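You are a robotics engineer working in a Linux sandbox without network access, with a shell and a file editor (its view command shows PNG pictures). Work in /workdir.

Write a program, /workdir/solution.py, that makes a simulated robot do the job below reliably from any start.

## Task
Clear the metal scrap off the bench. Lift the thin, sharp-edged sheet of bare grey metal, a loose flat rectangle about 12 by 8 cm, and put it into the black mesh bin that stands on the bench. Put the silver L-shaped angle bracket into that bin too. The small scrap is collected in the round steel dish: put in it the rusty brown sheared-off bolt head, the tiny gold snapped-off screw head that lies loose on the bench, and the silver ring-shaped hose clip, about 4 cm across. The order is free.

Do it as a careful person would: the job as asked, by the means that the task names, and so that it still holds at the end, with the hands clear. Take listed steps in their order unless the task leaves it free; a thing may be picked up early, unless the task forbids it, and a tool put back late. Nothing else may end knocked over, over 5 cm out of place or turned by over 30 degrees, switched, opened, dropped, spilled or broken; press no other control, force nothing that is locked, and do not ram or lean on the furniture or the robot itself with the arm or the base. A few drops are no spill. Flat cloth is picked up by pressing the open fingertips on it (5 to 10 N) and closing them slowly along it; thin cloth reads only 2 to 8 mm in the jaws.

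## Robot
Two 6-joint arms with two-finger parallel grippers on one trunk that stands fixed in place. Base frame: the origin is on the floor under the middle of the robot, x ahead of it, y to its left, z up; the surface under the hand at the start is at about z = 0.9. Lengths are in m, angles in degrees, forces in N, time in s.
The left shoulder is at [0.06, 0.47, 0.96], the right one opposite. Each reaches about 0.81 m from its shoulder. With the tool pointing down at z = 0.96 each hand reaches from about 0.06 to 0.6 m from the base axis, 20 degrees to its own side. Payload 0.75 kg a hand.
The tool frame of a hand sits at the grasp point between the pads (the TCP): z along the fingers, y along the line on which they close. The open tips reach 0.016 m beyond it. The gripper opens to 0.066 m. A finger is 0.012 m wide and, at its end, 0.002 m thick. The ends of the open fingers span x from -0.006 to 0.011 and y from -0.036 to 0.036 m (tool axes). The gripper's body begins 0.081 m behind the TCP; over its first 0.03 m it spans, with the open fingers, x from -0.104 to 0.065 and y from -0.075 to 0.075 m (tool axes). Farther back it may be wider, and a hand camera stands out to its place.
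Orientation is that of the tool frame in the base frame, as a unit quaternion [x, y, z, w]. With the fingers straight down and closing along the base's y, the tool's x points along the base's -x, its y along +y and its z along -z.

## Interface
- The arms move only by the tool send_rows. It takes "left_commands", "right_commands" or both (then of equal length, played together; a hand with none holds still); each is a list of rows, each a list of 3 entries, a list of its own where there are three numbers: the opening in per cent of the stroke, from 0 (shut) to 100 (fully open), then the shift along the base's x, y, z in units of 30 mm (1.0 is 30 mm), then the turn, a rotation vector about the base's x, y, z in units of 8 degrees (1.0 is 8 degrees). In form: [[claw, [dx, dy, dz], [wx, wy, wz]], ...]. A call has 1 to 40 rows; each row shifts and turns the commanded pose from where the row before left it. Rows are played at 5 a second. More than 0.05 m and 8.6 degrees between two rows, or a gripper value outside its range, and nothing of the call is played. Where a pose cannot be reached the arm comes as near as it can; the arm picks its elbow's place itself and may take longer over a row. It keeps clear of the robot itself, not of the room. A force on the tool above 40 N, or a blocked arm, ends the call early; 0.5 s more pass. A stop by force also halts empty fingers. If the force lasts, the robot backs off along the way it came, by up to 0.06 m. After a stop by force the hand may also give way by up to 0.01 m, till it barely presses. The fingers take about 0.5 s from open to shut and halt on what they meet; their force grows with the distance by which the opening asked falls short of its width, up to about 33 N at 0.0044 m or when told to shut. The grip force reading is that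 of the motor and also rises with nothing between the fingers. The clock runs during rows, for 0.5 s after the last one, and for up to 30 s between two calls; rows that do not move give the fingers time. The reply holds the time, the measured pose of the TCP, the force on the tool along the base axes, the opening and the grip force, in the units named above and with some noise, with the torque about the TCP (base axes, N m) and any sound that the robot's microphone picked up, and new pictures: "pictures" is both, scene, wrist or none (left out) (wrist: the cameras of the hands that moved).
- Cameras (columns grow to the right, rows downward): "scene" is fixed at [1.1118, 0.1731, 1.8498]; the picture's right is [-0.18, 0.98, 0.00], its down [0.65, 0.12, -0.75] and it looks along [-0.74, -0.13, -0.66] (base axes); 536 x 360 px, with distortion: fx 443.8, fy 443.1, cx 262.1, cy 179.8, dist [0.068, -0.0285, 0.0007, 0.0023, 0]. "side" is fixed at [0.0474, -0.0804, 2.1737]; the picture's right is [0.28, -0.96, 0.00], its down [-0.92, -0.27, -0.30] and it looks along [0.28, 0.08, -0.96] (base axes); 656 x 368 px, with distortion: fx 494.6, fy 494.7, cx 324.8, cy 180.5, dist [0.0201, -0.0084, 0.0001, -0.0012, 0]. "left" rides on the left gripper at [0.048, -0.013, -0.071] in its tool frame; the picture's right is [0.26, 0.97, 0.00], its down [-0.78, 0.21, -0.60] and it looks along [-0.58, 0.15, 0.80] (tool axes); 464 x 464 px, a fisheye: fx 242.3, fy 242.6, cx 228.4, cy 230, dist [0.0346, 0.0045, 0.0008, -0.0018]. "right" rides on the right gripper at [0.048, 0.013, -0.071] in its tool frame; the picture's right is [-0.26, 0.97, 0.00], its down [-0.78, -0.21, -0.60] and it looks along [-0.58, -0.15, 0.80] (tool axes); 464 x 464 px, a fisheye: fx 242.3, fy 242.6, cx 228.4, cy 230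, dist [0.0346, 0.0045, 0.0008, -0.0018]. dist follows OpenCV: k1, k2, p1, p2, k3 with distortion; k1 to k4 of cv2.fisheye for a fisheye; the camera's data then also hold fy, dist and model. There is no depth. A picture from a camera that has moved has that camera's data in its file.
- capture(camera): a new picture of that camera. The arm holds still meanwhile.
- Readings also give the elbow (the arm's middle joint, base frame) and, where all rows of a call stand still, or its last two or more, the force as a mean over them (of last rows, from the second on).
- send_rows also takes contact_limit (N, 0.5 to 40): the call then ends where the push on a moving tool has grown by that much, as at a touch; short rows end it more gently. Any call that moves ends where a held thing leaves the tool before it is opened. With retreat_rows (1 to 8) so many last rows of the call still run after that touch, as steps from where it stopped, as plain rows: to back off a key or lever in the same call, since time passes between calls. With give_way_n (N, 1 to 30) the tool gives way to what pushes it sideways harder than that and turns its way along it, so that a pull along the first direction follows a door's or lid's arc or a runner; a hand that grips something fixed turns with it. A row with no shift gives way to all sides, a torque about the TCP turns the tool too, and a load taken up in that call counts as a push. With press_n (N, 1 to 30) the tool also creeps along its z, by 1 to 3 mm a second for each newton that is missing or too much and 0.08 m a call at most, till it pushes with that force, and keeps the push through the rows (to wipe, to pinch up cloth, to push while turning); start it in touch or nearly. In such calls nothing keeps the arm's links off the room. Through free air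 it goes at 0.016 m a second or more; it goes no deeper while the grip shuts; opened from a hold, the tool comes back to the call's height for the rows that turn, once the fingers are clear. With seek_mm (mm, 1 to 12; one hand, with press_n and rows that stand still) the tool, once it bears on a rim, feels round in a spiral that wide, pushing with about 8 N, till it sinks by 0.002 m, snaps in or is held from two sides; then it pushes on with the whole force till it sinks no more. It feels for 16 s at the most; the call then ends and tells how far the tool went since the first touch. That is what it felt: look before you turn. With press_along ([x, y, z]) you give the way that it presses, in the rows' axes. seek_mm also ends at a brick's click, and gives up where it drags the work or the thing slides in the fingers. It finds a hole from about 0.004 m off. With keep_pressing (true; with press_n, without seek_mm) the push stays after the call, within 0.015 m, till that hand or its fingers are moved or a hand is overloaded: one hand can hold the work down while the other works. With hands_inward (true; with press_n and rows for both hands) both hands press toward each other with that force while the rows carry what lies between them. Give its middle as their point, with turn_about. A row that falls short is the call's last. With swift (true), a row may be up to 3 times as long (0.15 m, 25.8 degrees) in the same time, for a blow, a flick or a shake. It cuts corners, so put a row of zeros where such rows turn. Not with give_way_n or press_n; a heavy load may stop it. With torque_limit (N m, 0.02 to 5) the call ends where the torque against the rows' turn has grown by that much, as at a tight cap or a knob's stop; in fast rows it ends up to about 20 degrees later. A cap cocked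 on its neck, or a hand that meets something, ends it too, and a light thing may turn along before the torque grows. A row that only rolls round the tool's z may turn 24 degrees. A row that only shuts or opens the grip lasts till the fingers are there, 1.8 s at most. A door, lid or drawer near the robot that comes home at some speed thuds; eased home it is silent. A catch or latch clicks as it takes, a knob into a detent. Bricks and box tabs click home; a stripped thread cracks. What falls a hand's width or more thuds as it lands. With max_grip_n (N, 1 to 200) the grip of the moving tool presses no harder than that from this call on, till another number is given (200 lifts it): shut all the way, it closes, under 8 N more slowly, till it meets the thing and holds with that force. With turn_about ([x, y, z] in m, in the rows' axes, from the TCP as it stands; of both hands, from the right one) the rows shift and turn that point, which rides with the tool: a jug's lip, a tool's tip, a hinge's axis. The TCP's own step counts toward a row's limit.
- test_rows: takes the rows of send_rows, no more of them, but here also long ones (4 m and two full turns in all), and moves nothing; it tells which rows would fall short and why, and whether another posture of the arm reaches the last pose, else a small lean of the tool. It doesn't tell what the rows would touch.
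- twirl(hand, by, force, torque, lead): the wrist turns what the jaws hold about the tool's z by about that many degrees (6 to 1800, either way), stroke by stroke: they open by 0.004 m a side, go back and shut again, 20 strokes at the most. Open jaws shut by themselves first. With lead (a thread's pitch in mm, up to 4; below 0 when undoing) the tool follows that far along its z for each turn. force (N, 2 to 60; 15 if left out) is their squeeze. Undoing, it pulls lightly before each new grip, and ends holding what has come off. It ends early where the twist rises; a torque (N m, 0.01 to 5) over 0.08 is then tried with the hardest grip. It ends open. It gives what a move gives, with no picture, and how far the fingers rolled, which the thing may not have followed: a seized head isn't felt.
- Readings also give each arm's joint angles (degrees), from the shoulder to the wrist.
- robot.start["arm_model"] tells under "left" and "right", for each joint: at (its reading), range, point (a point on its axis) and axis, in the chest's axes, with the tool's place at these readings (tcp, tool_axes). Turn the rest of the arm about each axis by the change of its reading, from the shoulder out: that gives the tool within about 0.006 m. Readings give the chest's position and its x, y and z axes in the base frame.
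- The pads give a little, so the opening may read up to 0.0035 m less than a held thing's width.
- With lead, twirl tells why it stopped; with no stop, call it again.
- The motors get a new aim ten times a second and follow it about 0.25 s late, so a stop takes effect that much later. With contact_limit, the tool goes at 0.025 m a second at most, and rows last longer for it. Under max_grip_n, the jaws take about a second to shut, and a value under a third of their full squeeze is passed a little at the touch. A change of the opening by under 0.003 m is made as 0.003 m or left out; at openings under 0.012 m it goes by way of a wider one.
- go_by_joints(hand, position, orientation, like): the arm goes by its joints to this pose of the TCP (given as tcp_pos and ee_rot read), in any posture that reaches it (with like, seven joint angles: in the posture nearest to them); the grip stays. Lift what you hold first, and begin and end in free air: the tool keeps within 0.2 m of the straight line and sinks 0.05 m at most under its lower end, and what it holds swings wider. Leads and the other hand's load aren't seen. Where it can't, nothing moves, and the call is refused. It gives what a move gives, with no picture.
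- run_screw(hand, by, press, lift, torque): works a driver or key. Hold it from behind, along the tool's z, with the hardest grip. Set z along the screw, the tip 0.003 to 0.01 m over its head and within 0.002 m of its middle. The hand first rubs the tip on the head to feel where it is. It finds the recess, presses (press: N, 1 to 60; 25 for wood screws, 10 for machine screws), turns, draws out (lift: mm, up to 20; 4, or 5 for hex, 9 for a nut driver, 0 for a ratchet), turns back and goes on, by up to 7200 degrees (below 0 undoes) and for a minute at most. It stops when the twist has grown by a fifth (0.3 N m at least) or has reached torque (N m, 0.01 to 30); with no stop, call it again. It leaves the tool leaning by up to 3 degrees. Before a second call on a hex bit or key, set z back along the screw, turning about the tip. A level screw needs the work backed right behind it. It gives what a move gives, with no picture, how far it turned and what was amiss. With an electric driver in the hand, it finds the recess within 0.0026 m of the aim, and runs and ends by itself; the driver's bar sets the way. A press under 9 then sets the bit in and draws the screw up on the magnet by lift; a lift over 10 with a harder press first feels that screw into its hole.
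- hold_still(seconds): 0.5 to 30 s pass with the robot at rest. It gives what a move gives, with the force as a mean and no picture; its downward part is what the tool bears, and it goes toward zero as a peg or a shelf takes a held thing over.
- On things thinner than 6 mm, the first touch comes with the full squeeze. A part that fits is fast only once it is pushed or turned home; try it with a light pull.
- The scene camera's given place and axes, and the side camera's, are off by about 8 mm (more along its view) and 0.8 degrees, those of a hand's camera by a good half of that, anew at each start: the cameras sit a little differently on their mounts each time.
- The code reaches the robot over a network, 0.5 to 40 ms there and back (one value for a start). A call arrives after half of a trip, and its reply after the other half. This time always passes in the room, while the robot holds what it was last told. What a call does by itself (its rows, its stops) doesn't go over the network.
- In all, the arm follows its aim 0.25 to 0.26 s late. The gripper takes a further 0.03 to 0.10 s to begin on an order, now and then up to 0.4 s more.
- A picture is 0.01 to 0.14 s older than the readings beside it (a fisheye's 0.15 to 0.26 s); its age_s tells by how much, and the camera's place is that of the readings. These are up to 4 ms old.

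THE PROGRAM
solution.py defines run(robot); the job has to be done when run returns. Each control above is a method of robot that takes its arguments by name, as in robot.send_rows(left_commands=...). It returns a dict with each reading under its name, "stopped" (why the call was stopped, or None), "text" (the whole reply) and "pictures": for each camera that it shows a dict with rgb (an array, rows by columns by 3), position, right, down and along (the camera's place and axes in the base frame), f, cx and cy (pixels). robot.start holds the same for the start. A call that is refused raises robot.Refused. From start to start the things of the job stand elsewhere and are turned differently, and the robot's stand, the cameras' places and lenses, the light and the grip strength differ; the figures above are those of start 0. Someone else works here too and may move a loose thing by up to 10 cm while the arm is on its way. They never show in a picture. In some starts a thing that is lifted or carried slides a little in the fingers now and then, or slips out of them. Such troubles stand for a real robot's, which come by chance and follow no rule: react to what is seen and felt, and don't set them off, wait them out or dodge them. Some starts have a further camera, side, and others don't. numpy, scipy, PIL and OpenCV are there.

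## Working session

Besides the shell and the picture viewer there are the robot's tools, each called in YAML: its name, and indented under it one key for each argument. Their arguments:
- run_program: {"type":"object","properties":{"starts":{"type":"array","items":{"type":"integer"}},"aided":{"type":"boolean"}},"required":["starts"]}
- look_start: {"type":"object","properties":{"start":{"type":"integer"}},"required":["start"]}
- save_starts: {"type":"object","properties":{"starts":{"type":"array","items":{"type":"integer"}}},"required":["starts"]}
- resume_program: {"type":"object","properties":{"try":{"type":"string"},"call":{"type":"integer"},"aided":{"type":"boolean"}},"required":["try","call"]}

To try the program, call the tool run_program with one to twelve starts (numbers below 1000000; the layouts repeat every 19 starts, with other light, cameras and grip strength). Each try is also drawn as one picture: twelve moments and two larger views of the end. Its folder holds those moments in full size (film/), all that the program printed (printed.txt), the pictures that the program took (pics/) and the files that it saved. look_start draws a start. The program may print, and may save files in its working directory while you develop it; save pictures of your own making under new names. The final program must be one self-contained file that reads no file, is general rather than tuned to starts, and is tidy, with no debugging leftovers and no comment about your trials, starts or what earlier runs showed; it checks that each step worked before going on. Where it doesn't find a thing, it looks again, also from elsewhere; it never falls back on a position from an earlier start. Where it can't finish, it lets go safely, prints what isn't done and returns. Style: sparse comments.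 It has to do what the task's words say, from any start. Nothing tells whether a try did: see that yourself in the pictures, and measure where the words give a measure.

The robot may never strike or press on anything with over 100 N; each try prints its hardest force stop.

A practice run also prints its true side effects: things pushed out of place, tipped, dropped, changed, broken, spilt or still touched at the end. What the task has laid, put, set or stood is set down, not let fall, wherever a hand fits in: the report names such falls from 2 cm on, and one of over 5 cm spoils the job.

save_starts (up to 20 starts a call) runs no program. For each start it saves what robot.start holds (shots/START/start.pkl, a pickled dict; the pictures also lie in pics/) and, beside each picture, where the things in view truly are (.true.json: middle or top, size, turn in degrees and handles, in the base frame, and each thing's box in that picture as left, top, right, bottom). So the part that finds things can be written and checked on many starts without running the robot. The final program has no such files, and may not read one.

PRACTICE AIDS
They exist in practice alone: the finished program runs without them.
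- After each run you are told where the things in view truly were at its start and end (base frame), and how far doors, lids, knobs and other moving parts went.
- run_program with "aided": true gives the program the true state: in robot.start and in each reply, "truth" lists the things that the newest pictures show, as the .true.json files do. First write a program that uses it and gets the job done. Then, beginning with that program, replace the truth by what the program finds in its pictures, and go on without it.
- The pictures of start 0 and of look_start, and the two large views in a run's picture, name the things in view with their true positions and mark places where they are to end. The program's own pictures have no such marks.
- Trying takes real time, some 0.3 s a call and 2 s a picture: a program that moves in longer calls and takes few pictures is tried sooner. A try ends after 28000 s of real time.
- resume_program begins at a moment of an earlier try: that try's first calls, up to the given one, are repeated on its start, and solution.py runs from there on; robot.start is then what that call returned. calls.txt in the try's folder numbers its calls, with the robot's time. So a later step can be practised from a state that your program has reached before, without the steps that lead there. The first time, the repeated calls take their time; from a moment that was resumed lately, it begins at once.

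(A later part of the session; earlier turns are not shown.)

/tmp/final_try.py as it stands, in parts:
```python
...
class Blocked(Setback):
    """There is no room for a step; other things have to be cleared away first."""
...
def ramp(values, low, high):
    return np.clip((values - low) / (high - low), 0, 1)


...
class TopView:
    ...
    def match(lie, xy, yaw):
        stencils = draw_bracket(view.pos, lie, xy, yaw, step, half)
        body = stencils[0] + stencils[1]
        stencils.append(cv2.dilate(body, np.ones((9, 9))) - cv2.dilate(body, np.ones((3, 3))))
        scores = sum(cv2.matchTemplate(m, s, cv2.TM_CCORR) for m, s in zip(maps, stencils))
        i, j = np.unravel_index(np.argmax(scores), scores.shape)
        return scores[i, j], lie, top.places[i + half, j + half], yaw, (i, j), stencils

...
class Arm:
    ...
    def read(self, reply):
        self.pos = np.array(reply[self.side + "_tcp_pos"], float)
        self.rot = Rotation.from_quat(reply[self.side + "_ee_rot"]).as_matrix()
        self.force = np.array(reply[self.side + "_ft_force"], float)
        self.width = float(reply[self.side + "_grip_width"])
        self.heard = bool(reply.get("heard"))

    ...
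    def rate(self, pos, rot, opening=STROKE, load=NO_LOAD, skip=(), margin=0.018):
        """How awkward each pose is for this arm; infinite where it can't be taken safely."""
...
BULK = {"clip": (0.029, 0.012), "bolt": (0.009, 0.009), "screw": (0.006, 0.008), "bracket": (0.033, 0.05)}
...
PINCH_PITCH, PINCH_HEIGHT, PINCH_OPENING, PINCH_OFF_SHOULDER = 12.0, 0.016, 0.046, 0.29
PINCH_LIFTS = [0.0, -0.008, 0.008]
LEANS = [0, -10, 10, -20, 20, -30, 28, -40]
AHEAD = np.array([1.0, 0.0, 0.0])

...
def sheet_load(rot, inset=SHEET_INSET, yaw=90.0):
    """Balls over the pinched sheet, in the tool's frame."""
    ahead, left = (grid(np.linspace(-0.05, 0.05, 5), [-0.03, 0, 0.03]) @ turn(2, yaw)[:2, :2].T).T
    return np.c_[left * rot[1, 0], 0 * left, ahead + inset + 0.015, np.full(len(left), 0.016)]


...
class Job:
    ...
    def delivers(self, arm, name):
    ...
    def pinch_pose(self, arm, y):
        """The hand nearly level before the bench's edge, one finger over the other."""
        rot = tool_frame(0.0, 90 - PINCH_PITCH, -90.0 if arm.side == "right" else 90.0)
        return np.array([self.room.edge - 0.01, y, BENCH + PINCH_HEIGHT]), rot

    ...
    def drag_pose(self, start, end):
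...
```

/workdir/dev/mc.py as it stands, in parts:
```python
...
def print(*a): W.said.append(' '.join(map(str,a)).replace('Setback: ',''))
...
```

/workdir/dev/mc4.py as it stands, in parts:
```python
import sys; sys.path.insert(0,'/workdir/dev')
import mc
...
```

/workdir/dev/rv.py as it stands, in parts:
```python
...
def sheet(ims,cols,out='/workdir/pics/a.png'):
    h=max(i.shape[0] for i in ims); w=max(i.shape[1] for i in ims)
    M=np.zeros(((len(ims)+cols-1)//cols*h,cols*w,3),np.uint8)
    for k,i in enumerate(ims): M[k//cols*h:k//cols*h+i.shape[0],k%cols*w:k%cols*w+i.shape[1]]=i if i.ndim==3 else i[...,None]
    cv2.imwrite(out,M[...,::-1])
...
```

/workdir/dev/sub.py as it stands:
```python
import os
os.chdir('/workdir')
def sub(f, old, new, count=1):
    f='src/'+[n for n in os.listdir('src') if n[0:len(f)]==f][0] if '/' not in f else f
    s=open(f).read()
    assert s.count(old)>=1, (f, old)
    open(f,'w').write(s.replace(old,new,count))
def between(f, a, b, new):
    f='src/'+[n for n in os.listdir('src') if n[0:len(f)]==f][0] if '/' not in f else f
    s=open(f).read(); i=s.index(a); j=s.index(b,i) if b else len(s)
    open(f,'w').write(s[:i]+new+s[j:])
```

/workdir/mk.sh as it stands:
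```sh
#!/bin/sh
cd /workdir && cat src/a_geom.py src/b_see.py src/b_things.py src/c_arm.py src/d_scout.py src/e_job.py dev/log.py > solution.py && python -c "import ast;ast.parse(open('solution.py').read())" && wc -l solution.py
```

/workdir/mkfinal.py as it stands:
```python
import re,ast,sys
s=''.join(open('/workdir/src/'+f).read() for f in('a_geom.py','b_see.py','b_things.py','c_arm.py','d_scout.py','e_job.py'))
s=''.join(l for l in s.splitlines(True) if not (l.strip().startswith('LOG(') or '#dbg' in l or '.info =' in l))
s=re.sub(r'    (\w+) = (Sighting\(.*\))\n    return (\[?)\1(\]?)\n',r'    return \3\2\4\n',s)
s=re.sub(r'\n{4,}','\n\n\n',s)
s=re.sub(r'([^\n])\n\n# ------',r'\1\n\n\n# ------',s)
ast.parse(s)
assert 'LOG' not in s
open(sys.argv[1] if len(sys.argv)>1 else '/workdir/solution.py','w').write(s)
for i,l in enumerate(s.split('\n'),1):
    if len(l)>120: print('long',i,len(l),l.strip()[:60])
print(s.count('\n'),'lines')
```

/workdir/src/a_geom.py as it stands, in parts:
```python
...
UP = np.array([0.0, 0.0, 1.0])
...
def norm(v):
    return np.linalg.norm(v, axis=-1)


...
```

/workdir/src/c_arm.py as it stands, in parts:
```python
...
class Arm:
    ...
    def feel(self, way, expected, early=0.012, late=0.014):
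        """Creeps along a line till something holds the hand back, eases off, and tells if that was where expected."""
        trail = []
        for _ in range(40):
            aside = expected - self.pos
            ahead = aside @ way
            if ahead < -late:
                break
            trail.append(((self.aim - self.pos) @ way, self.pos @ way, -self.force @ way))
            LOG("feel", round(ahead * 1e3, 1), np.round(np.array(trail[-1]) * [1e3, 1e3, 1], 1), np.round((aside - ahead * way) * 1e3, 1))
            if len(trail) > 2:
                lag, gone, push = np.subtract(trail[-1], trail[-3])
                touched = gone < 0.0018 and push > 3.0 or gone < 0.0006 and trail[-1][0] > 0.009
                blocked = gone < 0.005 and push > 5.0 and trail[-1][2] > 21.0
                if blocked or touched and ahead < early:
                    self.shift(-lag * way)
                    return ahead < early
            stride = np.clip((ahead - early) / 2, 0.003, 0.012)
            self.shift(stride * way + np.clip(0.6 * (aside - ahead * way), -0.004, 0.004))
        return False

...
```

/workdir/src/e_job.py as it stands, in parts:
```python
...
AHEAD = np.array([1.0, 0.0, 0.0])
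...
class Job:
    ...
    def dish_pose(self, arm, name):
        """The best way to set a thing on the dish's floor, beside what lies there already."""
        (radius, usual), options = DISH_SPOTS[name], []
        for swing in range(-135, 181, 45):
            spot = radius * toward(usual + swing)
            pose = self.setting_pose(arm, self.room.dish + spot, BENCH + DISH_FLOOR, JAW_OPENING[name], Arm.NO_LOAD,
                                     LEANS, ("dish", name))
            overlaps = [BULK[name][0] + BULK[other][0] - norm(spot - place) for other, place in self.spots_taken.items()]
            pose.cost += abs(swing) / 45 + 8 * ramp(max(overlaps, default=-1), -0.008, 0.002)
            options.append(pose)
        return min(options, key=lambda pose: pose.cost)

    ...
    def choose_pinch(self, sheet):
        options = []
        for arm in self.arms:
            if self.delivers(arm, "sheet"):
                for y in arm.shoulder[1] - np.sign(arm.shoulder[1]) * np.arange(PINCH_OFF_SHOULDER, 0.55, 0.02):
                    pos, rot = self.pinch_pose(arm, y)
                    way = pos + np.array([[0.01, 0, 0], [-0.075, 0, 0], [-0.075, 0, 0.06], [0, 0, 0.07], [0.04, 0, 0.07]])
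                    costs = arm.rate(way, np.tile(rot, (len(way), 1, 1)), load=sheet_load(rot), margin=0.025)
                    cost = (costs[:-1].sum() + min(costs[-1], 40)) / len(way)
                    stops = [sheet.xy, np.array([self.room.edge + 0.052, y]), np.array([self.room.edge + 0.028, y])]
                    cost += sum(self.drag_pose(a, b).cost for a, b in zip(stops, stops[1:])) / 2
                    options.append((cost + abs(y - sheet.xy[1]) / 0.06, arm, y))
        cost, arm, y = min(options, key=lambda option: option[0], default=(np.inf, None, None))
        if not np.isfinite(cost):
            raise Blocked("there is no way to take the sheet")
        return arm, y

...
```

run_program:
  starts: [21,3,8,29,13,33,131,148]
  aided: true

```text
start 21: the program ran to its end; ended at 148 s after 111 calls; force stops 0; side effects: none; picture: runs/026_start21/film.png
truly, at the start (base frame, m): box cover plate middle [0.38, -0.32, 0.901], turned -90.0 degrees; waste paper basket middle [0.53, -0.1, 1.045], turned -90.0 degrees; angle bracket middle [0.498, -0.466, 0.925], turned 122.0 degrees; sheared bolt head middle [0.334, 0.2, 0.905], turned -80.0 degrees; steel parts dish middle [0.487, 0.232, 0.921], turned 95.0 degrees; snapped screw head middle [0.322, -0.012, 0.904], turned -75.0 degrees; hose clip middle [0.309, 0.101, 0.906], turned 27.0 degrees
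truly, at the end (base frame, m): box cover plate middle [0.38, -0.32, 0.901], turned -90.0 degrees; waste paper basket middle [0.53, -0.1, 1.045], turned -90.0 degrees; angle bracket middle [0.498, -0.466, 0.925], turned 122.0 degrees; sheared bolt head middle [0.46, 0.251, 0.919], turned -88.0 degrees; steel parts dish middle [0.487, 0.232, 0.921], turned 95.0 degrees; snapped screw head middle [0.322, -0.012, 0.904], turned -75.0 degrees; hose clip middle [0.309, 0.101, 0.906], turned 27.0 degrees
truly, parts that move: purple case lid turns from 0 (shut) to 191 (open) degrees: 190.6 at the start, 190.6 to 190.6 on the way, 190.6 at the end; clear bit cover turns from 0 (shut) to 200 (open) degrees: 200 at the start, 200 to 200 on the way, 200 at the end; shaft clip slides from 0 (shut) to 2 (open) mm: -0 at the start, -0 to -0 on the way, -0 at the end
planted bolt 0.03 [0.458 0.032]
All the scrap is cleared.

start 3: the program ran to its end; ended at 193 s after 125 calls; force stops 0; side effects: none; picture: runs/026_start3/film.png
truly, at the start (base frame, m): box cover plate middle [0.38, -0.12, 0.901], turned -90.0 degrees; waste paper basket middle [0.508, 0.127, 1.045], turned -174.0 degrees; angle bracket middle [0.461, -0.289, 0.925], turned 157.0 degrees; sheared bolt head middle [0.363, 0.452, 0.905], turned -68.0 degrees; steel parts dish middle [0.502, 0.377, 0.921], turned -70.0 degrees; snapped screw head middle [0.29, 0.095, 0.904], turned -149.0 degrees; hose clip middle [0.272, 0.211, 0.906], turned -147.0 degrees; ten millimetre washer middle [0.57, -0.615, 0.901], turned -65.0 degrees; ten millimetre nut middle [0.6, -0.565, 0.904], turned -90.0 degrees
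truly, at the end (base frame, m): box cover plate middle [0.38, -0.12, 0.901], turned -90.0 degrees; waste paper basket middle [0.508, 0.127, 1.045], turned -174.0 degrees; angle bracket middle [0.461, -0.289, 0.925], turned 157.0 degrees; sheared bolt head middle [0.363, 0.452, 0.905], turned -68.0 degrees; steel parts dish middle [0.5, 0.377, 0.921], turned -72.0 degrees; snapped screw head middle [0.477, 0.357, 0.918], turned 43.0 degrees; hose clip middle [0.272, 0.211, 0.906], turned -147.0 degrees; ten millimetre washer middle [0.57, -0.615, 0.901], turned -65.0 degrees; ten millimetre nut middle [0.6, -0.565, 0.904], turned -90.0 degrees
truly, parts that move: gauge spindle turns from 0 (shut) to 122 (open) degrees: 0 at the start, 0 to 0 on the way, 0 at the end; red peak hand turns from 0 (shut) to 124 (open) degrees: 0 at the start, 0 to 0 on the way, 0 at the end; clear bit cover turns from 0 (shut) to 200 (open) degrees: 200 at the start, 200 to 200 on the way, 200 at the end; purple case lid turns from 0 (shut) to 191 (open) degrees: 190.6 at the start, 190.6 to 190.6 on the way, 190.6 at the end
planted screw 0.022 [0.376 0.104]
All the scrap is cleared.

start 8: the program ran to its end; ended at 242 s after 152 calls; force stops 0; side effects: none; picture: runs/026_start8/film.png
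truly, at the start (base frame, m): box cover plate middle [0.38, -0.32, 0.901], turned -90.0 degrees; waste paper basket middle [0.521, -0.111, 1.045], turned -98.0 degrees; angle bracket middle [0.397, -0.435, 0.925], turned -80.0 degrees; sheared bolt head middle [0.326, 0.24, 0.905], turned -19.0 degrees; steel parts dish middle [0.451, 0.299, 0.921], turned -33.0 degrees; snapped screw head middle [0.323, -0.097, 0.904], turned 148.0 degrees; hose clip middle [0.296, -0.002, 0.906], turned -12.0 degrees
truly, at the end (base frame, m): box cover plate middle [0.38, -0.32, 0.901], turned -90.0 degrees; waste paper basket middle [0.521, -0.111, 1.045], turned -98.0 degrees; angle bracket middle [0.397, -0.435, 0.925], turned -80.0 degrees; sheared bolt head middle [0.326, 0.24, 0.905], turned -19.0 degrees; steel parts dish middle [0.451, 0.299, 0.921], turned -33.0 degrees; snapped screw head middle [0.428, 0.281, 0.918], turned 15.0 degrees; hose clip middle [0.296, -0.002, 0.906], turned -12.0 degrees
truly, parts that move: clear bit cover turns from 0 (shut) to 200 (open) degrees: 200 at the start, 200 to 200 on the way, 200 at the end; gauge spindle turns from 0 (shut) to 122 (open) degrees: 0 at the start, 0 to 0 on the way, 0 at the end; red peak hand turns from 0 (shut) to 124 (open) degrees: 0 at the start, 0 to 0 on the way, 0 at the end; purple case lid turns from 0 (shut) to 191 (open) degrees: 190.6 at the start, 190.6 to 190.6 on the way, 190.6 at the end
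planted screw 0.02 [ 0.391 -0.086]
All the scrap is cleared.

start 29: the program ran to its end; ended at 221 s after 137 calls; force stops 0; side effects: none; picture: runs/026_start29/film.png
truly, at the start (base frame, m): box cover plate middle [0.38, -0.12, 0.901], turned -90.0 degrees; waste paper basket middle [0.511, 0.094, 1.045], turned 93.0 degrees; angle bracket middle [0.496, -0.237, 0.925], turned -6.0 degrees; sheared bolt head middle [0.32, 0.368, 0.905], turned -12.0 degrees; steel parts dish middle [0.492, 0.338, 0.921], turned -163.0 degrees; snapped screw head middle [0.354, 0.178, 0.904], turned 77.0 degrees; hose clip middle [0.279, 0.28, 0.906], turned 117.0 degrees; ten millimetre washer middle [0.57, -0.615, 0.901], turned -65.0 degrees; ten millimetre nut middle [0.6, -0.565, 0.904], turned -90.0 degrees
truly, at the end (base frame, m): box cover plate middle [0.38, -0.12, 0.901], turned -90.0 degrees; waste paper basket middle [0.511, 0.094, 1.045], turned 93.0 degrees; angle bracket middle [0.496, -0.237, 0.925], turned -6.0 degrees; sheared bolt head middle [0.32, 0.368, 0.905], turned -12.0 degrees; steel parts dish middle [0.492, 0.338, 0.921], turned -163.0 degrees; snapped screw head middle [0.465, 0.313, 0.918], turned -11.0 degrees; hose clip middle [0.279, 0.28, 0.906], turned 117.0 degrees; ten millimetre washer middle [0.57, -0.615, 0.901], turned -65.0 degrees; ten millimetre nut middle [0.6, -0.565, 0.904], turned -90.0 degrees
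truly, parts that move: clear bit cover turns from 0 (shut) to 200 (open) degrees: 200 at the start, 200 to 200 on the way, 200 at the end; gauge spindle turns from 0 (shut) to 122 (open) degrees: 0 at the start, 0 to 0 on the way, 0 at the end; red peak hand turns from 0 (shut) to 124 (open) degrees: 0 at the start, 0 to 0 on the way, 0 at the end; purple case lid turns from 0 (shut) to 191 (open) degrees: 190.6 at the start, 190.6 to 190.6 on the way, 190.6 at the end
planted screw 0.021 [0.371 0.099]
All the scrap is cleared.

start 13: the program ran to its end; ended at 614 s after 421 calls; force stops 0; side effects: none; picture: runs/026_start13/film.png
truly, at the start (base frame, m): box cover plate middle [0.43, -0.37, 0.901], turned -90.0 degrees; waste paper basket middle [0.58, -0.15, 1.045], turned -90.0 degrees; angle bracket middle [0.509, -0.335, 0.925], turned 19.0 degrees; sheared bolt head middle [0.316, 0.213, 0.905], turned 163.0 degrees; steel parts dish middle [0.531, 0.233, 0.921], turned 26.0 degrees; snapped screw head middle [0.415, -0.118, 0.904], turned 166.0 degrees; hose clip middle [0.438, 0.09, 0.906], turned 171.0 degrees
truly, at the end (base frame, m): box cover plate middle [0.566, -0.117, 0.907], turned -143.0 degrees; waste paper basket middle [0.581, -0.149, 1.045], turned -90.0 degrees; angle bracket middle [0.511, -0.125, 0.929], turned -78.0 degrees; sheared bolt head middle [0.505, 0.249, 0.919], turned 150.0 degrees; steel parts dish middle [0.531, 0.232, 0.921], turned 28.0 degrees; snapped screw head middle [0.515, 0.216, 0.918], turned 146.0 degrees; hose clip middle [0.543, 0.229, 0.92], turned -83.0 degrees
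truly, parts that move: clear bit cover turns from 0 (shut) to 200 (open) degrees: 200 at the start, 200 to 200 on the way, 200 at the end; purple case lid turns from 0 (shut) to 191 (open) degrees: 190.6 at the start, 190.6 to 190.6 on the way, 190.6 at the end; gauge spindle turns from 0 (shut) to 122 (open) degrees: 0 at the start, 0 to 0 on the way, 0 at the end; red peak hand turns from 0 (shut) to 124 (open) degrees: 0 at the start, 0 to 0 on the way, 0 at the end
Setback: the jaws missed the screw.
Setback: the left arm did not get there (stopped in row 2 (left hand): the held thing left the tool; the commanded pose is now the measured one).
All the scrap is cleared.

start 33: the program ran to its end; ended at 210 s after 135 calls; force stops 0; side effects: none; picture: runs/026_start33/film.png
truly, at the start (base frame, m): box cover plate middle [0.38, -0.32, 0.901], turned -90.0 degrees; waste paper basket middle [0.545, -0.125, 1.045], turned -179.0 degrees; angle bracket middle [0.446, -0.418, 0.925], turned 153.0 degrees; sheared bolt head middle [0.425, 0.326, 0.905], turned -122.0 degrees; steel parts dish middle [0.498, 0.153, 0.921], turned 77.0 degrees; snapped screw head middle [0.362, 0.005, 0.904], turned -59.0 degrees; hose clip middle [0.325, 0.103, 0.906], turned 11.0 degrees
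truly, at the end (base frame, m): box cover plate middle [0.38, -0.32, 0.901], turned -90.0 degrees; waste paper basket middle [0.545, -0.125, 1.045], turned -179.0 degrees; angle bracket middle [0.446, -0.418, 0.925], turned 153.0 degrees; sheared bolt head middle [0.425, 0.326, 0.905], turned -122.0 degrees; steel parts dish middle [0.497, 0.155, 0.921], turned 78.0 degrees; snapped screw head middle [0.362, 0.005, 0.904], turned -59.0 degrees; hose clip middle [0.518, 0.158, 0.92], turned 95.0 degrees
truly, parts that move: clear bit cover turns from 0 (shut) to 200 (open) degrees: 200 at the start, 200 to 200 on the way, 200 at the end; purple case lid turns from 0 (shut) to 191 (open) degrees: 190.6 at the start, 190.6 to 190.6 on the way, 190.6 at the end
planted clip 0.044 [ 0.398 -0.072]
All the scrap is cleared.

start 131: the program ran to its end; ended at 192 s after 131 calls; force stops 0; side effects: none; picture: runs/026_start131/film.png
truly, at the start (base frame, m): box cover plate middle [0.43, -0.17, 0.901], turned -90.0 degrees; waste paper basket middle [0.566, 0.1, 1.045], turned 89.0 degrees; angle bracket middle [0.523, -0.325, 0.925], turned 54.0 degrees; sheared bolt head middle [0.511, 0.445, 0.905], turned 27.0 degrees; steel parts dish middle [0.541, 0.333, 0.921], turned 83.0 degrees; snapped screw head middle [0.375, 0.129, 0.904], turned 90.0 degrees; hose clip middle [0.337, 0.217, 0.906], turned 60.0 degrees
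truly, at the end (base frame, m): box cover plate middle [0.43, -0.17, 0.901], turned -90.0 degrees; waste paper basket middle [0.566, 0.1, 1.045], turned 89.0 degrees; angle bracket middle [0.523, -0.325, 0.925], turned 54.0 degrees; sheared bolt head middle [0.509, 0.352, 0.919], turned 97.0 degrees; steel parts dish middle [0.54, 0.333, 0.921], turned 83.0 degrees; hose clip middle [0.337, 0.217, 0.906], turned 60.0 degrees
truly, parts that move: clear bit cover turns from 0 (shut) to 200 (open) degrees: 200 at the start, 200 to 200 on the way, 200 at the end; purple case lid turns from 0 (shut) to 191 (open) degrees: 190.6 at the start, 190.6 to 190.6 on the way, 190.6 at the end
planted bolt 0.022 [0.432 0.102]
All the scrap is cleared.

start 148: the program ran to its end; ended at 152 s after 119 calls; force stops 0; side effects: none; picture: runs/026_start148/film.png
truly, at the start (base frame, m): box cover plate middle [0.38, -0.37, 0.901], turned -90.0 degrees; waste paper basket middle [0.533, -0.165, 1.045], turned 86.0 degrees; angle bracket middle [0.469, -0.482, 0.925], turned 89.0 degrees; sheared bolt head middle [0.451, 0.074, 0.905], turned 1.0 degrees; steel parts dish middle [0.477, 0.216, 0.921], turned 11.0 degrees; snapped screw head middle [0.373, 0.014, 0.904], turned -56.0 degrees; hose clip middle [0.281, -0.046, 0.906], turned 100.0 degrees
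truly, at the end (base frame, m): box cover plate middle [0.38, -0.37, 0.901], turned -90.0 degrees; waste paper basket middle [0.533, -0.165, 1.045], turned 86.0 degrees; angle bracket middle [0.469, -0.482, 0.925], turned 89.0 degrees; sheared bolt head middle [0.451, 0.074, 0.905], turned 1.0 degrees; steel parts dish middle [0.476, 0.216, 0.921], turned 9.0 degrees; snapped screw head middle [0.451, 0.187, 0.918], turned -116.0 degrees; hose clip middle [0.281, -0.046, 0.906], turned 100.0 degrees
truly, parts that move: purple case lid turns from 0 (shut) to 191 (open) degrees: 190.6 at the start, 190.6 to 190.6 on the way, 190.6 at the end; clear bit cover turns from 0 (shut) to 200 (open) degrees: 200 at the start, 200 to 200 on the way, 200 at the end
planted screw 0.016 [ 0.475 -0.042]
All the scrap is cleared.
```

```bash
cd /workdir && sed -n 5,60p runs/026_start13/log.txt | cut -c1-200; cat dev/rv.py | head -30
```

```text
3 search left [0.39 0.1  1.07] {'clip': [0.429, 0.081], 0.81, 'bolt': [0.309, 0.204], 0.87, 'screw': [ 0.415, -0.132], 0.77, 'bracket': [ 0.419, -0.404], 0.49, 'sheet': [ 0.433, -0.363], 1.0}
7 search right [ 0.39 -0.4   1.07] {'clip': [0.429, 0.081], 0.81, 'bolt': [0.309, 0.204], 0.87, 'screw': [ 0.415, -0.132], 0.77, 'bracket': [ 0.419, -0.404], 0.49, 'sheet': [ 0.432, -0.364], 1.0}
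11 search left [0.39 0.4  1.07] {'clip': [0.429, 0.081], 0.81, 'bolt': [0.309, 0.204], 0.87, 'screw': [ 0.415, -0.132], 0.77, 'bracket': [ 0.419, -0.404], 0.49, 'sheet': [ 0.432, -0.364], 1.0}
15 search right [ 0.32 -0.1   1.07] {'clip': [0.429, 0.081], 0.81, 'bolt': [0.309, 0.204], 0.87, 'screw': [ 0.415, -0.132], 0.77, 'bracket': [ 0.419, -0.404], 0.49, 'sheet': [ 0.432, -0.364], 1.0}
19 search left [0.47 0.5  1.07] {'clip': [0.429, 0.081], 0.81, 'bolt': [0.309, 0.204], 0.87, 'screw': [ 0.415, -0.132], 0.77, 'bracket': [ 0.419, -0.404], 0.49, 'sheet': [ 0.432, -0.364], 1.0}
23 search right [ 0.47 -0.5   1.07] {'clip': [0.429, 0.081], 0.81, 'bolt': [0.309, 0.204], 0.87, 'screw': [ 0.415, -0.132], 0.77, 'bracket': [ 0.419, -0.404], 0.49, 'sheet': [ 0.432, -0.364], 1.0}
27 search left [0.47 0.2  1.07] {'clip': [0.429, 0.081], 0.81, 'bolt': [0.31 , 0.202], 0.9, 'screw': [ 0.415, -0.132], 0.77, 'bracket': [ 0.419, -0.404], 0.49, 'sheet': [ 0.432, -0.364], 1.0}
30 search left [ 0.32 -0.    1.07] {'clip': [0.429, 0.081], 0.81, 'bolt': [0.31 , 0.202], 0.9, 'screw': [ 0.409, -0.12 ], 0.91, 'bracket': [ 0.419, -0.404], 0.49, 'sheet': [ 0.432, -0.364], 1.0}
34 search right [ 0.47 -0.4   1.07] {'clip': [0.429, 0.081], 0.81, 'bolt': [0.31 , 0.202], 0.9, 'screw': [ 0.409, -0.12 ], 0.91, 'bracket': [ 0.509, -0.331], 0.87, 'sheet': [ 0.432, -0.365], 1.0}
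34 hover screw left 10.9 [ 0.404 -0.116  0.917] 40.0 142.0 0
38 steady screw [ 0.4127, -0.1165], 0.94, 0, None
40 steady screw [ 0.4127, -0.117 ], 1.0, 0, None
41 check bin [ 0.58 , -0.163], 0.83 {'bin': [ 0.58038556, -0.16308741], 'dish': [0.53 , 0.221]} [ 0.577 -0.154]
45 aim screw [ 0.4057 -0.1143  0.9379] [ 0.415 , -0.1138], 0.74, 0
48 aim screw [ 0.4103 -0.1097  0.9306] [ 0.4155, -0.1141], 0.82, 0
48 feel 13.8 [ -31.2 -930.6    1.2] [ 0.4 -0.7  0. ]
49 feel 9.7 [ -32.3 -926.5    1.9] [ 0.9 -1.   0. ]
50 feel 7.1 [ -31.9 -923.9   -1. ] [ 1.1 -1.2  0. ]
51 feel 7.8 [ -28.2 -924.6   -3. ] [ 0.2 -0.7  0. ]
52 feel 8.2 [ -24.8 -925.     2.8] [-0.6 -0.2  0. ]
55 aim screw [ 0.4113 -0.1096  0.9287] [ 0.4155, -0.1132], 0.74, 0
55 miss [-0.4  0.3 -0.3]
56 gentle 0.0 [  8.3 -16.6  -0.1]
56 
56 PRINT Setback: the jaws missed the screw.
56 hover clip left 1.7 [0.429 0.08  0.916] 0.0 -105.0 0
59 steady clip [0.4336, 0.0833], 0.74, 85, None
61 steady clip [0.4336, 0.0832], 0.73, 85, None
62 check bin [ 0.581, -0.163], 0.81 {'bin': [ 0.58038556, -0.16308741], 'dish': [0.53 , 0.221]} [ 0.577 -0.154]
66 aim clip [0.4307 0.0803 0.9553] [0.4353, 0.0842], 0.71, 85
69 aim clip [0.4352 0.0845 0.9389] [0.4362, 0.0848], 0.71, 80
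69 feel 22.9 [  -4.8 -938.9    5.9] [ 0.7 -0.7  0. ]
70 feel 18.6 [  -3.7 -934.6    6. ] [ 0.1 -0.6  0. ]
71 feel 18.1 [  -0.9 -934.1    6.1] [-0.6 -0.2  0. ]
72 feel 14.1 [  -1.8 -930.1    5.6] [ 0.1 -0.8  0. ]
73 feel 12.1 [  -0.8 -928.1    5.7] [-0.4 -0.4  0. ]
74 feel 10.4 [   0.5 -926.4    7.4] [-0.9  0.2  0. ]
75 feel 5.9 [  -1.  -921.9    5.9] [-0.2 -0.7  0. ]
76 feel 4.0 [   0.1 -920.     6.4] [-0.6 -0.2  0. ]
77 feel 1.7 [   0.8 -917.7    9.2] [-0.4 -0.4  0. ]
78 feel 1.7 [   3.8 -917.7   17.7] [-0.5 -0.3  0. ]
79 feel 1.8 [   6.9 -917.8   19.9] [-0.5 -0.3  0. ]
82 aim clip [0.4362 0.0842 0.9179] [0.4372, 0.0867], 0.65, 85
82 miss [ 1.7  0.3 -0. ]
83 gentle 0.0412 [-3.1  3.7  8.8]
84 grip clip 0.0407 [-18.5  18.3   0.5]
89 dish [0.54  0.226 0.979] [0.53, 0.23], 0.96
92 dish [0.549 0.23  0.973] [0.529, 0.229], 0.86
93 feel 24.2 [ -24.1 -955.2    3.7] [0.6 0.3 0. ]
94 feel 21.9 [ -23.3 -952.9    3.1] [ 0.9 -0.1  0. ]
95 feel 20.4 [ -21.8 -951.4    3.6] [0.5 0.  0. ]
96 feel 18.9 [ -20.3 -949.9    3.1] [0.6 0.1 0. ]
97 feel 17.5 [ -18.7 -948.5    3.5] [0.2 0.3 0. ]
98 feel 14.8 [ -18.4 -945.8    3.1] [0.5 0.1 0. ]
99 feel 11.8 [ -18.4 -942.8    3. ] [0.5 0.1 0. ]
100 feel 9.1 [ -18.1 -940.1    1.9] [ 1.2 -0.3  0. ]
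import pickle,json,glob,os,sys,numpy as np,cv2
exec(''.join(open('/workdir/src/'+f).read() for f in('a_geom.py','b_see.py','b_things.py','c_arm.py','d_scout.py','e_job.py')))
np.set_printoptions(suppress=True,linewidth=200,precision=3)
def files(run):
    d=glob.glob('/workdir/runs/'+run)[0]
    V=pickle.load(open(d+'/views.pkl','rb')); V.pop(0,None)
    F=sorted(f for f in glob.glob(d+'/pics/*.png') if not os.path.basename(f).startswith('000'))
    F.sort(key=lambda f:int(os.path.basename(f).split('_')[0]))
    return {k:(f,V[k]) for k,f in zip(sorted(V),F)}
def view(item):
    f,v=item
    pic=dict(v['pic'],rgb=cv2.imread(f)[...,::-1].copy()); room=Room(); room.__dict__.update(v['room'])
    w=View(pic,room,v.get('wood'),v['hand'],v['mount'],v['balls']); w.rgb=pic['rgb']; return w
def sheet(ims,cols,out='/workdir/pics/a.png'):
    h=max(i.shape[0] for i in ims); w=max(i.shape[1] for i in ims)
    M=np.zeros(((len(ims)+cols-1)//cols*h,cols*w,3),np.uint8)
    for k,i in enumerate(ims): M[k//cols*h:k//cols*h+i.shape[0],k%cols*w:k%cols*w+i.shape[1]]=i if i.ndim==3 else i[...,None]
    cv2.imwrite(out,M[...,::-1])
if __name__=='__main__':
    # rv.py cols scale crop run:a,b,c-d ...
    cols,sc,crop=int(sys.argv[1]),float(sys.argv[2]),int(sys.argv[3]); ims=[]
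    for a in sys.argv[4:]:
        run,ks=a.split(':'); F=files(run)
        for r in ks.split(','):
            lo,hi=(list(map(int,r.split('-')))*2)[:2]
            for k in F:
                if lo<=k<=hi:
                    im=cv2.imread(F[k][0])[...,::-1]
                    if crop: im=im[232-crop:232+crop,232-crop:232+crop]
                    im=cv2.resize(im,None,fx=sc,fy=sc,interpolation=cv2.INTER_CUBIC if sc>1 else cv2.INTER_AREA)
```

```bash
cd /workdir && python dev/rv.py 3 1 0 026_start13:45-55 && grep -E "screw|PRINT" runs/026_start13/log.txt | sed -n 18,70p | cut -c1-170
```

```text
170 steady screw [ 0.4129, -0.117 ], 1.0, 0, None
172 steady screw [ 0.4129, -0.1172], 0.99, 0, None
177 aim screw [ 0.4058 -0.1126  0.9277] [ 0.4153, -0.1138], 0.74, 0
180 aim screw [ 0.4096 -0.1099  0.9277] [ 0.4158, -0.1144], 0.79, 0
195 aim screw [ 0.4114 -0.1105  0.9141] [ 0.4159, -0.114 ], 0.74, 0
197 grip screw 0.0086 [-1.2  4.7  0.2]
212 PRINT Setback: the left arm did not get there stopped in row 2 left hand: the held thing left the tool; the commanded pose is now the measured one.
273 in dish screw [-0.012, -0.018], 1.0
421 PRINT All the scrap is cleared.
```

View /workdir/pics/a.png

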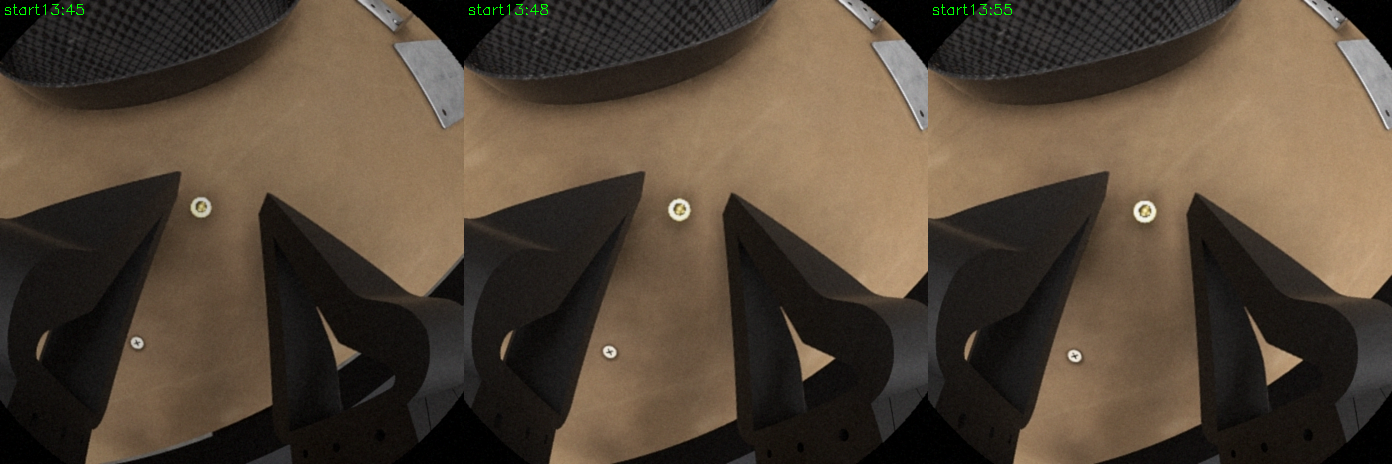

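```bash
cd /workdir && cat > dev/touch.py <<'EOF'
import glob,re,numpy as np
np.set_printoptions(suppress=True,linewidth=200,precision=1)
rows=[]
for run in sorted(glob.glob('/workdir/runs/0[12]*')):
    if int(run.split('/')[-1][:3])<18: continue
    try: L=open(run+'/log.txt').read().split('\n')
    except: continue
    tr=[]
    for i,l in enumerate(L):
        m=re.match(r'(\d+) feel ([-\d.]+) \[(.*?)\]',l)
        if m: tr.append([float(m[2])]+list(map(float,m[3].split()))); continue
        if len(tr)>2:
            nxt=[x.split(None,1)[1] for x in L[i:i+5] if len(x.split())>1]
            kind='grasp' if nxt[0].startswith('aim') else 'sheet' if nxt[0].startswith('under') else 'pinch' if nxt[0].startswith('gentle') else 'set'
            ok=None
            if kind=='grasp':
                ok='redo' if not any(x.startswith('gentle') for x in nxt[:4]) else 'ok' if any(x.startswith('grip') for x in nxt) else 'MISS'
            t=np.array(tr); d=t[-1]-t[-3]
            rows.append((kind,ok,run.split('/')[-1],l.split()[0],t[-1,0],d[2],d[3],t[-1,3],t[-1,1],t[-1,3]-np.median(t[:-2,3])))
        tr=[]
for kind in('grasp','set','sheet','pinch'):
    R=[r for r in rows if r[0]==kind]; A=np.array([r[4:] for r in R])
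    print(kind,len(R),'ahead gone push force lag over-median')
    for p in (0,2,10,50,90,98,100): print('  ',p,np.percentile(A,p,0))
for r in rows:
    if r[0]=='grasp' and (r[1]=='MISS' or r[4]>5 or r[7]<7): print(r[:4],np.array(r[4:]))
EOF
python dev/touch.py
```

```text
grasp 230 ahead gone push force lag over-median
   0 [ -7.7  -1.1   3.1   2.8 -24.8   0.9]
   2 [ -5.6  -0.1   3.3   7.5 -13.3   3.9]
   10 [-2.9  0.   5.4 11.3 -4.1  6.4]
   50 [ 0.6  0.4 10.6 18.2  7.5 12.1]
   90 [ 1.8  1.6 15.7 24.5 10.3 17.4]
   98 [ 2.9  1.9 19.7 30.9 13.  23.3]
   100 [ 8.3  3.  22.7 36.5 15.8 28.5]
set 369 ahead gone push force lag over-median
   0 [-14.   -0.2  -0.4   4.2 -17.3   0.2]
   2 [ -4.5   0.    3.2   8.7 -10.7   3.6]
   10 [-2.   0.1  4.8 11.2 -2.2  6. ]
   50 [ 0.   0.7  9.8 18.2  7.7 11.8]
   90 [ 2.3  1.6 12.6 21.6 10.8 14.7]
   98 [12.   1.7 13.9 25.1 13.2 19.3]
   100 [20.5  5.7 16.8 36.5 23.8 33.5]
sheet 51 ahead gone push force lag over-median
   0 [-4.1 -0.2  5.3 10.9 -2.7  7.1]
   2 [-3.4  0.   5.7 13.5  4.9  7.8]
   10 [-1.8  0.1  8.8 16.5  6.1 10. ]
   50 [-1.   0.7 11.3 19.1  8.1 12.6]
   90 [ 1.4  1.6 14.2 22.7  9.6 15.6]
   98 [ 3.7  1.7 15.9 25.3 10.4 18.7]
   100 [ 4.   1.8 24.5 31.6 10.9 24.5]
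pinch 85 ahead gone push force lag over-median
   0 [-16.3  -0.2   3.    4.9   3.1   3.3]
   2 [-15.2   0.    3.2   5.8   5.2   3.6]
   10 [-12.4   0.2   4.    6.4   6.2   4.4]
   50 [-0.2  0.5 11.8 14.8  8.  11.7]
   90 [10.   1.4 15.  19.5 10.1 16.8]
   98 [18.3  1.7 17.  22.3 10.6 20. ]
   100 [19.5  1.8 19.3 23.1 11.9 20.7]
('grasp', 'ok', '018_start138', '189') [  2.1   1.5   3.2   6.8 -12.9   3.2]
('grasp', 'MISS', '020_start313', '183') [ 1.2  0.1 15.3 23.5 10.2 16.4]
('grasp', 'MISS', '020_start315', '73') [ 1.1  1.6 13.2 20.   9.1 12.6]
('grasp', 'MISS', '023_start317', '210') [ -2.6   0.5   3.2   4.7 -23.6   3.6]
('grasp', 'MISS', '024_start436', '718') [  8.3   1.5   3.9   4.1 -15.    0.9]
('grasp', 'MISS', '026_start13', '55') [  8.2  -1.1   3.8   2.8 -24.8   1.6]
```

```bash
cd /workdir && python - <<'EOF'
import sys; sys.path.insert(0,'/workdir/dev')
from sub import *
sub('c','''                touched = gone < 0.0018 and push > 3.0 or gone < 0.0006 and trail[-1][0] > 0.009
                blocked = gone < 0.005 and push > 5.0 and trail[-1][2] > 21.0
''','''                behind, _, force = trail[-1]
                touched = gone < 0.0018 and push > 3.0 and force > 6.0 or gone < 0.0006 and behind > 0.009
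                blocked = gone < 0.005 and push > 5.0 and force > 21.0
''')
sub('e','''            overlaps = [BULK[name][0] + BULK[other][0] - norm(spot - place) for other, place in self.spots_taken.items()]
            pose.cost += abs(swing) / 45 + 8 * ramp(max(overlaps, default=-1), -0.008, 0.002)
''','''            apart = min((norm(spot - place) - BULK[other][0] for other, place in self.spots_taken.items()), default=1)
            pose.cost += abs(swing) / 45 + 8 * ramp(BULK[name][0] - apart, -0.008, 0.002)
''')
sub('e','''                    way = pos + np.array([[0.01, 0, 0], [-0.075, 0, 0], [-0.075, 0, 0.06], [0, 0, 0.07], [0.04, 0, 0.07]])
''','''                    way = pos + np.outer([0.01, -0.075, -0.075, 0, 0.04], AHEAD) + np.outer([0, 0, 6, 7, 7], 0.01 * UP)
''')
EOF
sed -n '/def choose_pinch/,/def drag_pose/p' src/e_job.py
```

```text
    def choose_pinch(self, sheet):
        options = []
        for arm in self.arms:
            if self.delivers(arm, "sheet"):
                for y in arm.shoulder[1] - np.sign(arm.shoulder[1]) * np.arange(PINCH_OFF_SHOULDER, 0.55, 0.02):
                    pos, rot = self.pinch_pose(arm, y)
                    way = pos + np.outer([0.01, -0.075, -0.075, 0, 0.04], AHEAD) + np.outer([0, 0, 6, 7, 7], 0.01 * UP)
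                    costs = arm.rate(way, np.tile(rot, (len(way), 1, 1)), load=sheet_load(rot), margin=0.025)
                    cost = (costs[:-1].sum() + min(costs[-1], 40)) / len(way)
                    stops = [sheet.xy, np.array([self.room.edge + 0.052, y]), np.array([self.room.edge + 0.028, y])]
                    cost += sum(self.drag_pose(a, b).cost for a, b in zip(stops, stops[1:])) / 2
                    options.append((cost + abs(y - sheet.xy[1]) / 0.06, arm, y))
        cost, arm, y = min(options, key=lambda option: option[0], default=(np.inf, None, None))
        if not np.isfinite(cost):
            raise Blocked("there is no way to take the sheet")
        return arm, y

    def drag_pose(self, start, end):
```

```bash
cd /workdir && python - <<'EOF'
import sys; sys.path.insert(0,'/workdir/dev')
from sub import *
between('e','    def choose_pinch(self, sheet):','    def drag_pose','''    def pinch_cost(self, arm, y, sheet):
        """How awkward it is to slide the sheet to that place on the edge and to lift it off there."""
        pos, rot = self.pinch_pose(arm, y)
        costs = arm.rate(pos + PINCH_WAY, np.tile(rot, (len(PINCH_WAY), 1, 1)), load=sheet_load(rot), margin=0.025)
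        costs[-1] = min(costs[-1], 40)
        stops = [sheet.xy, np.array([self.room.edge + 0.052, y]), np.array([self.room.edge + 0.028, y])]
        drags = sum(self.drag_pose(a, b).cost for a, b in zip(stops, stops[1:]))
        return costs.mean() + drags / 2 + abs(y - sheet.xy[1]) / 0.06

    def choose_pinch(self, sheet):
        options = [(self.pinch_cost(arm, y, sheet), arm, y) for arm in self.arms if self.delivers(arm, "sheet")
                   for y in arm.shoulder[1] - np.sign(arm.shoulder[1]) * np.arange(PINCH_OFF_SHOULDER, 0.55, 0.02)]
        cost, arm, y = min(options, key=lambda option: option[0], default=(np.inf, None, None))
        if not np.isfinite(cost):
            raise Blocked("there is no way to take the sheet")
        return arm, y

''')
sub('e','''PINCH_LIFTS = [0.0, -0.008, 0.008]
''','''PINCH_LIFTS = [0.0, -0.008, 0.008]
PINCH_WAY = np.array([[0.01, 0, 0], [-0.075, 0, 0], [-0.075, 0, 0.06], [0, 0, 0.07], [0.04, 0, 0.07]])
''')
EOF
./mk.sh && python mkfinal.py /tmp/final_try.py; export OMP_NUM_THREADS=1 OPENBLAS_NUM_THREADS=1; python dev/mc.py none 0:1 | cut -c1-120
```

```text
1726 solution.py
1659 lines
ok   L0 None s0 d[0. 0.] atNone miss[] relays[] gap0.031/bracket over-13/sheet t6 [] 
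ok   L1 None s1 d[0. 0.] atNone miss[] relays[] gap0.034/sheet over-13/sheet t4 [] 
ok   L2 None s2 d[0. 0.] atNone miss[] relays[] gap0.038/sheet over-13/sheet t5 [] 
ok   L3 None s3 d[0. 0.] atNone miss[] relays['bracket'] gap0.033/sheet over-2/screw t7 [] 
ok   L4 None s4 d[0. 0.] atNone miss[] relays[] gap0.015/sheet over-11/sheet t5 [] 
ok   L5 None s5 d[0. 0.] atNone miss[] relays[] gap0.025/sheet over-13/sheet t4 [] 
ok   L6 None s6 d[0. 0.] atNone miss[] relays[] gap0.034/sheet over-13/sheet t4 [] 
ok   L7 None s7 d[0. 0.] atNone miss[] relays['bracket'] gap0.041/bracket over-10/sheet t5 [] 
ok   L8 None s8 d[0. 0.] atNone miss[] relays[] gap0.023/sheet over-13/sheet t8 [] 
ok   L9 None s9 d[0. 0.] atNone miss[] relays['screw'] gap0.033/sheet over-2/sheet t6 [] 
ok   L10 None s10 d[0. 0.] atNone miss[] relays[] gap0.033/sheet over-5/sheet t4 [] 
ok   L11 None s11 d[0. 0.] atNone miss[] relays['bracket'] gap0.033/sheet over-4/bracket t7 [] 
ok   L12 None s12 d[0. 0.] atNone miss[] relays[] gap0.033/sheet over-6/sheet t4 [] 
ok   L13 None s13 d[0. 0.] atNone miss[] relays[] gap0.034/sheet over-8/sheet t3 [] 
ok   L14 None s14 d[0. 0.] atNone miss[] relays[] gap0.033/sheet over-13/sheet t3 [] 
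ok   L15 None s15 d[0. 0.] atNone miss[] relays[] gap0.033/sheet over-13/sheet t4 [] 
ok   L16 None s16 d[0. 0.] atNone miss[] relays[] gap0.033/sheet over-8/sheet t3 [] 
ok   L17 None s17 d[0. 0.] atNone miss[] relays['bracket'] gap0.033/sheet over-4/screw t4 [] 
ok   L18 None s18 d[0. 0.] atNone miss[] relays['bracket'] gap0.038/sheet over-4/bracket t5 [] 
```

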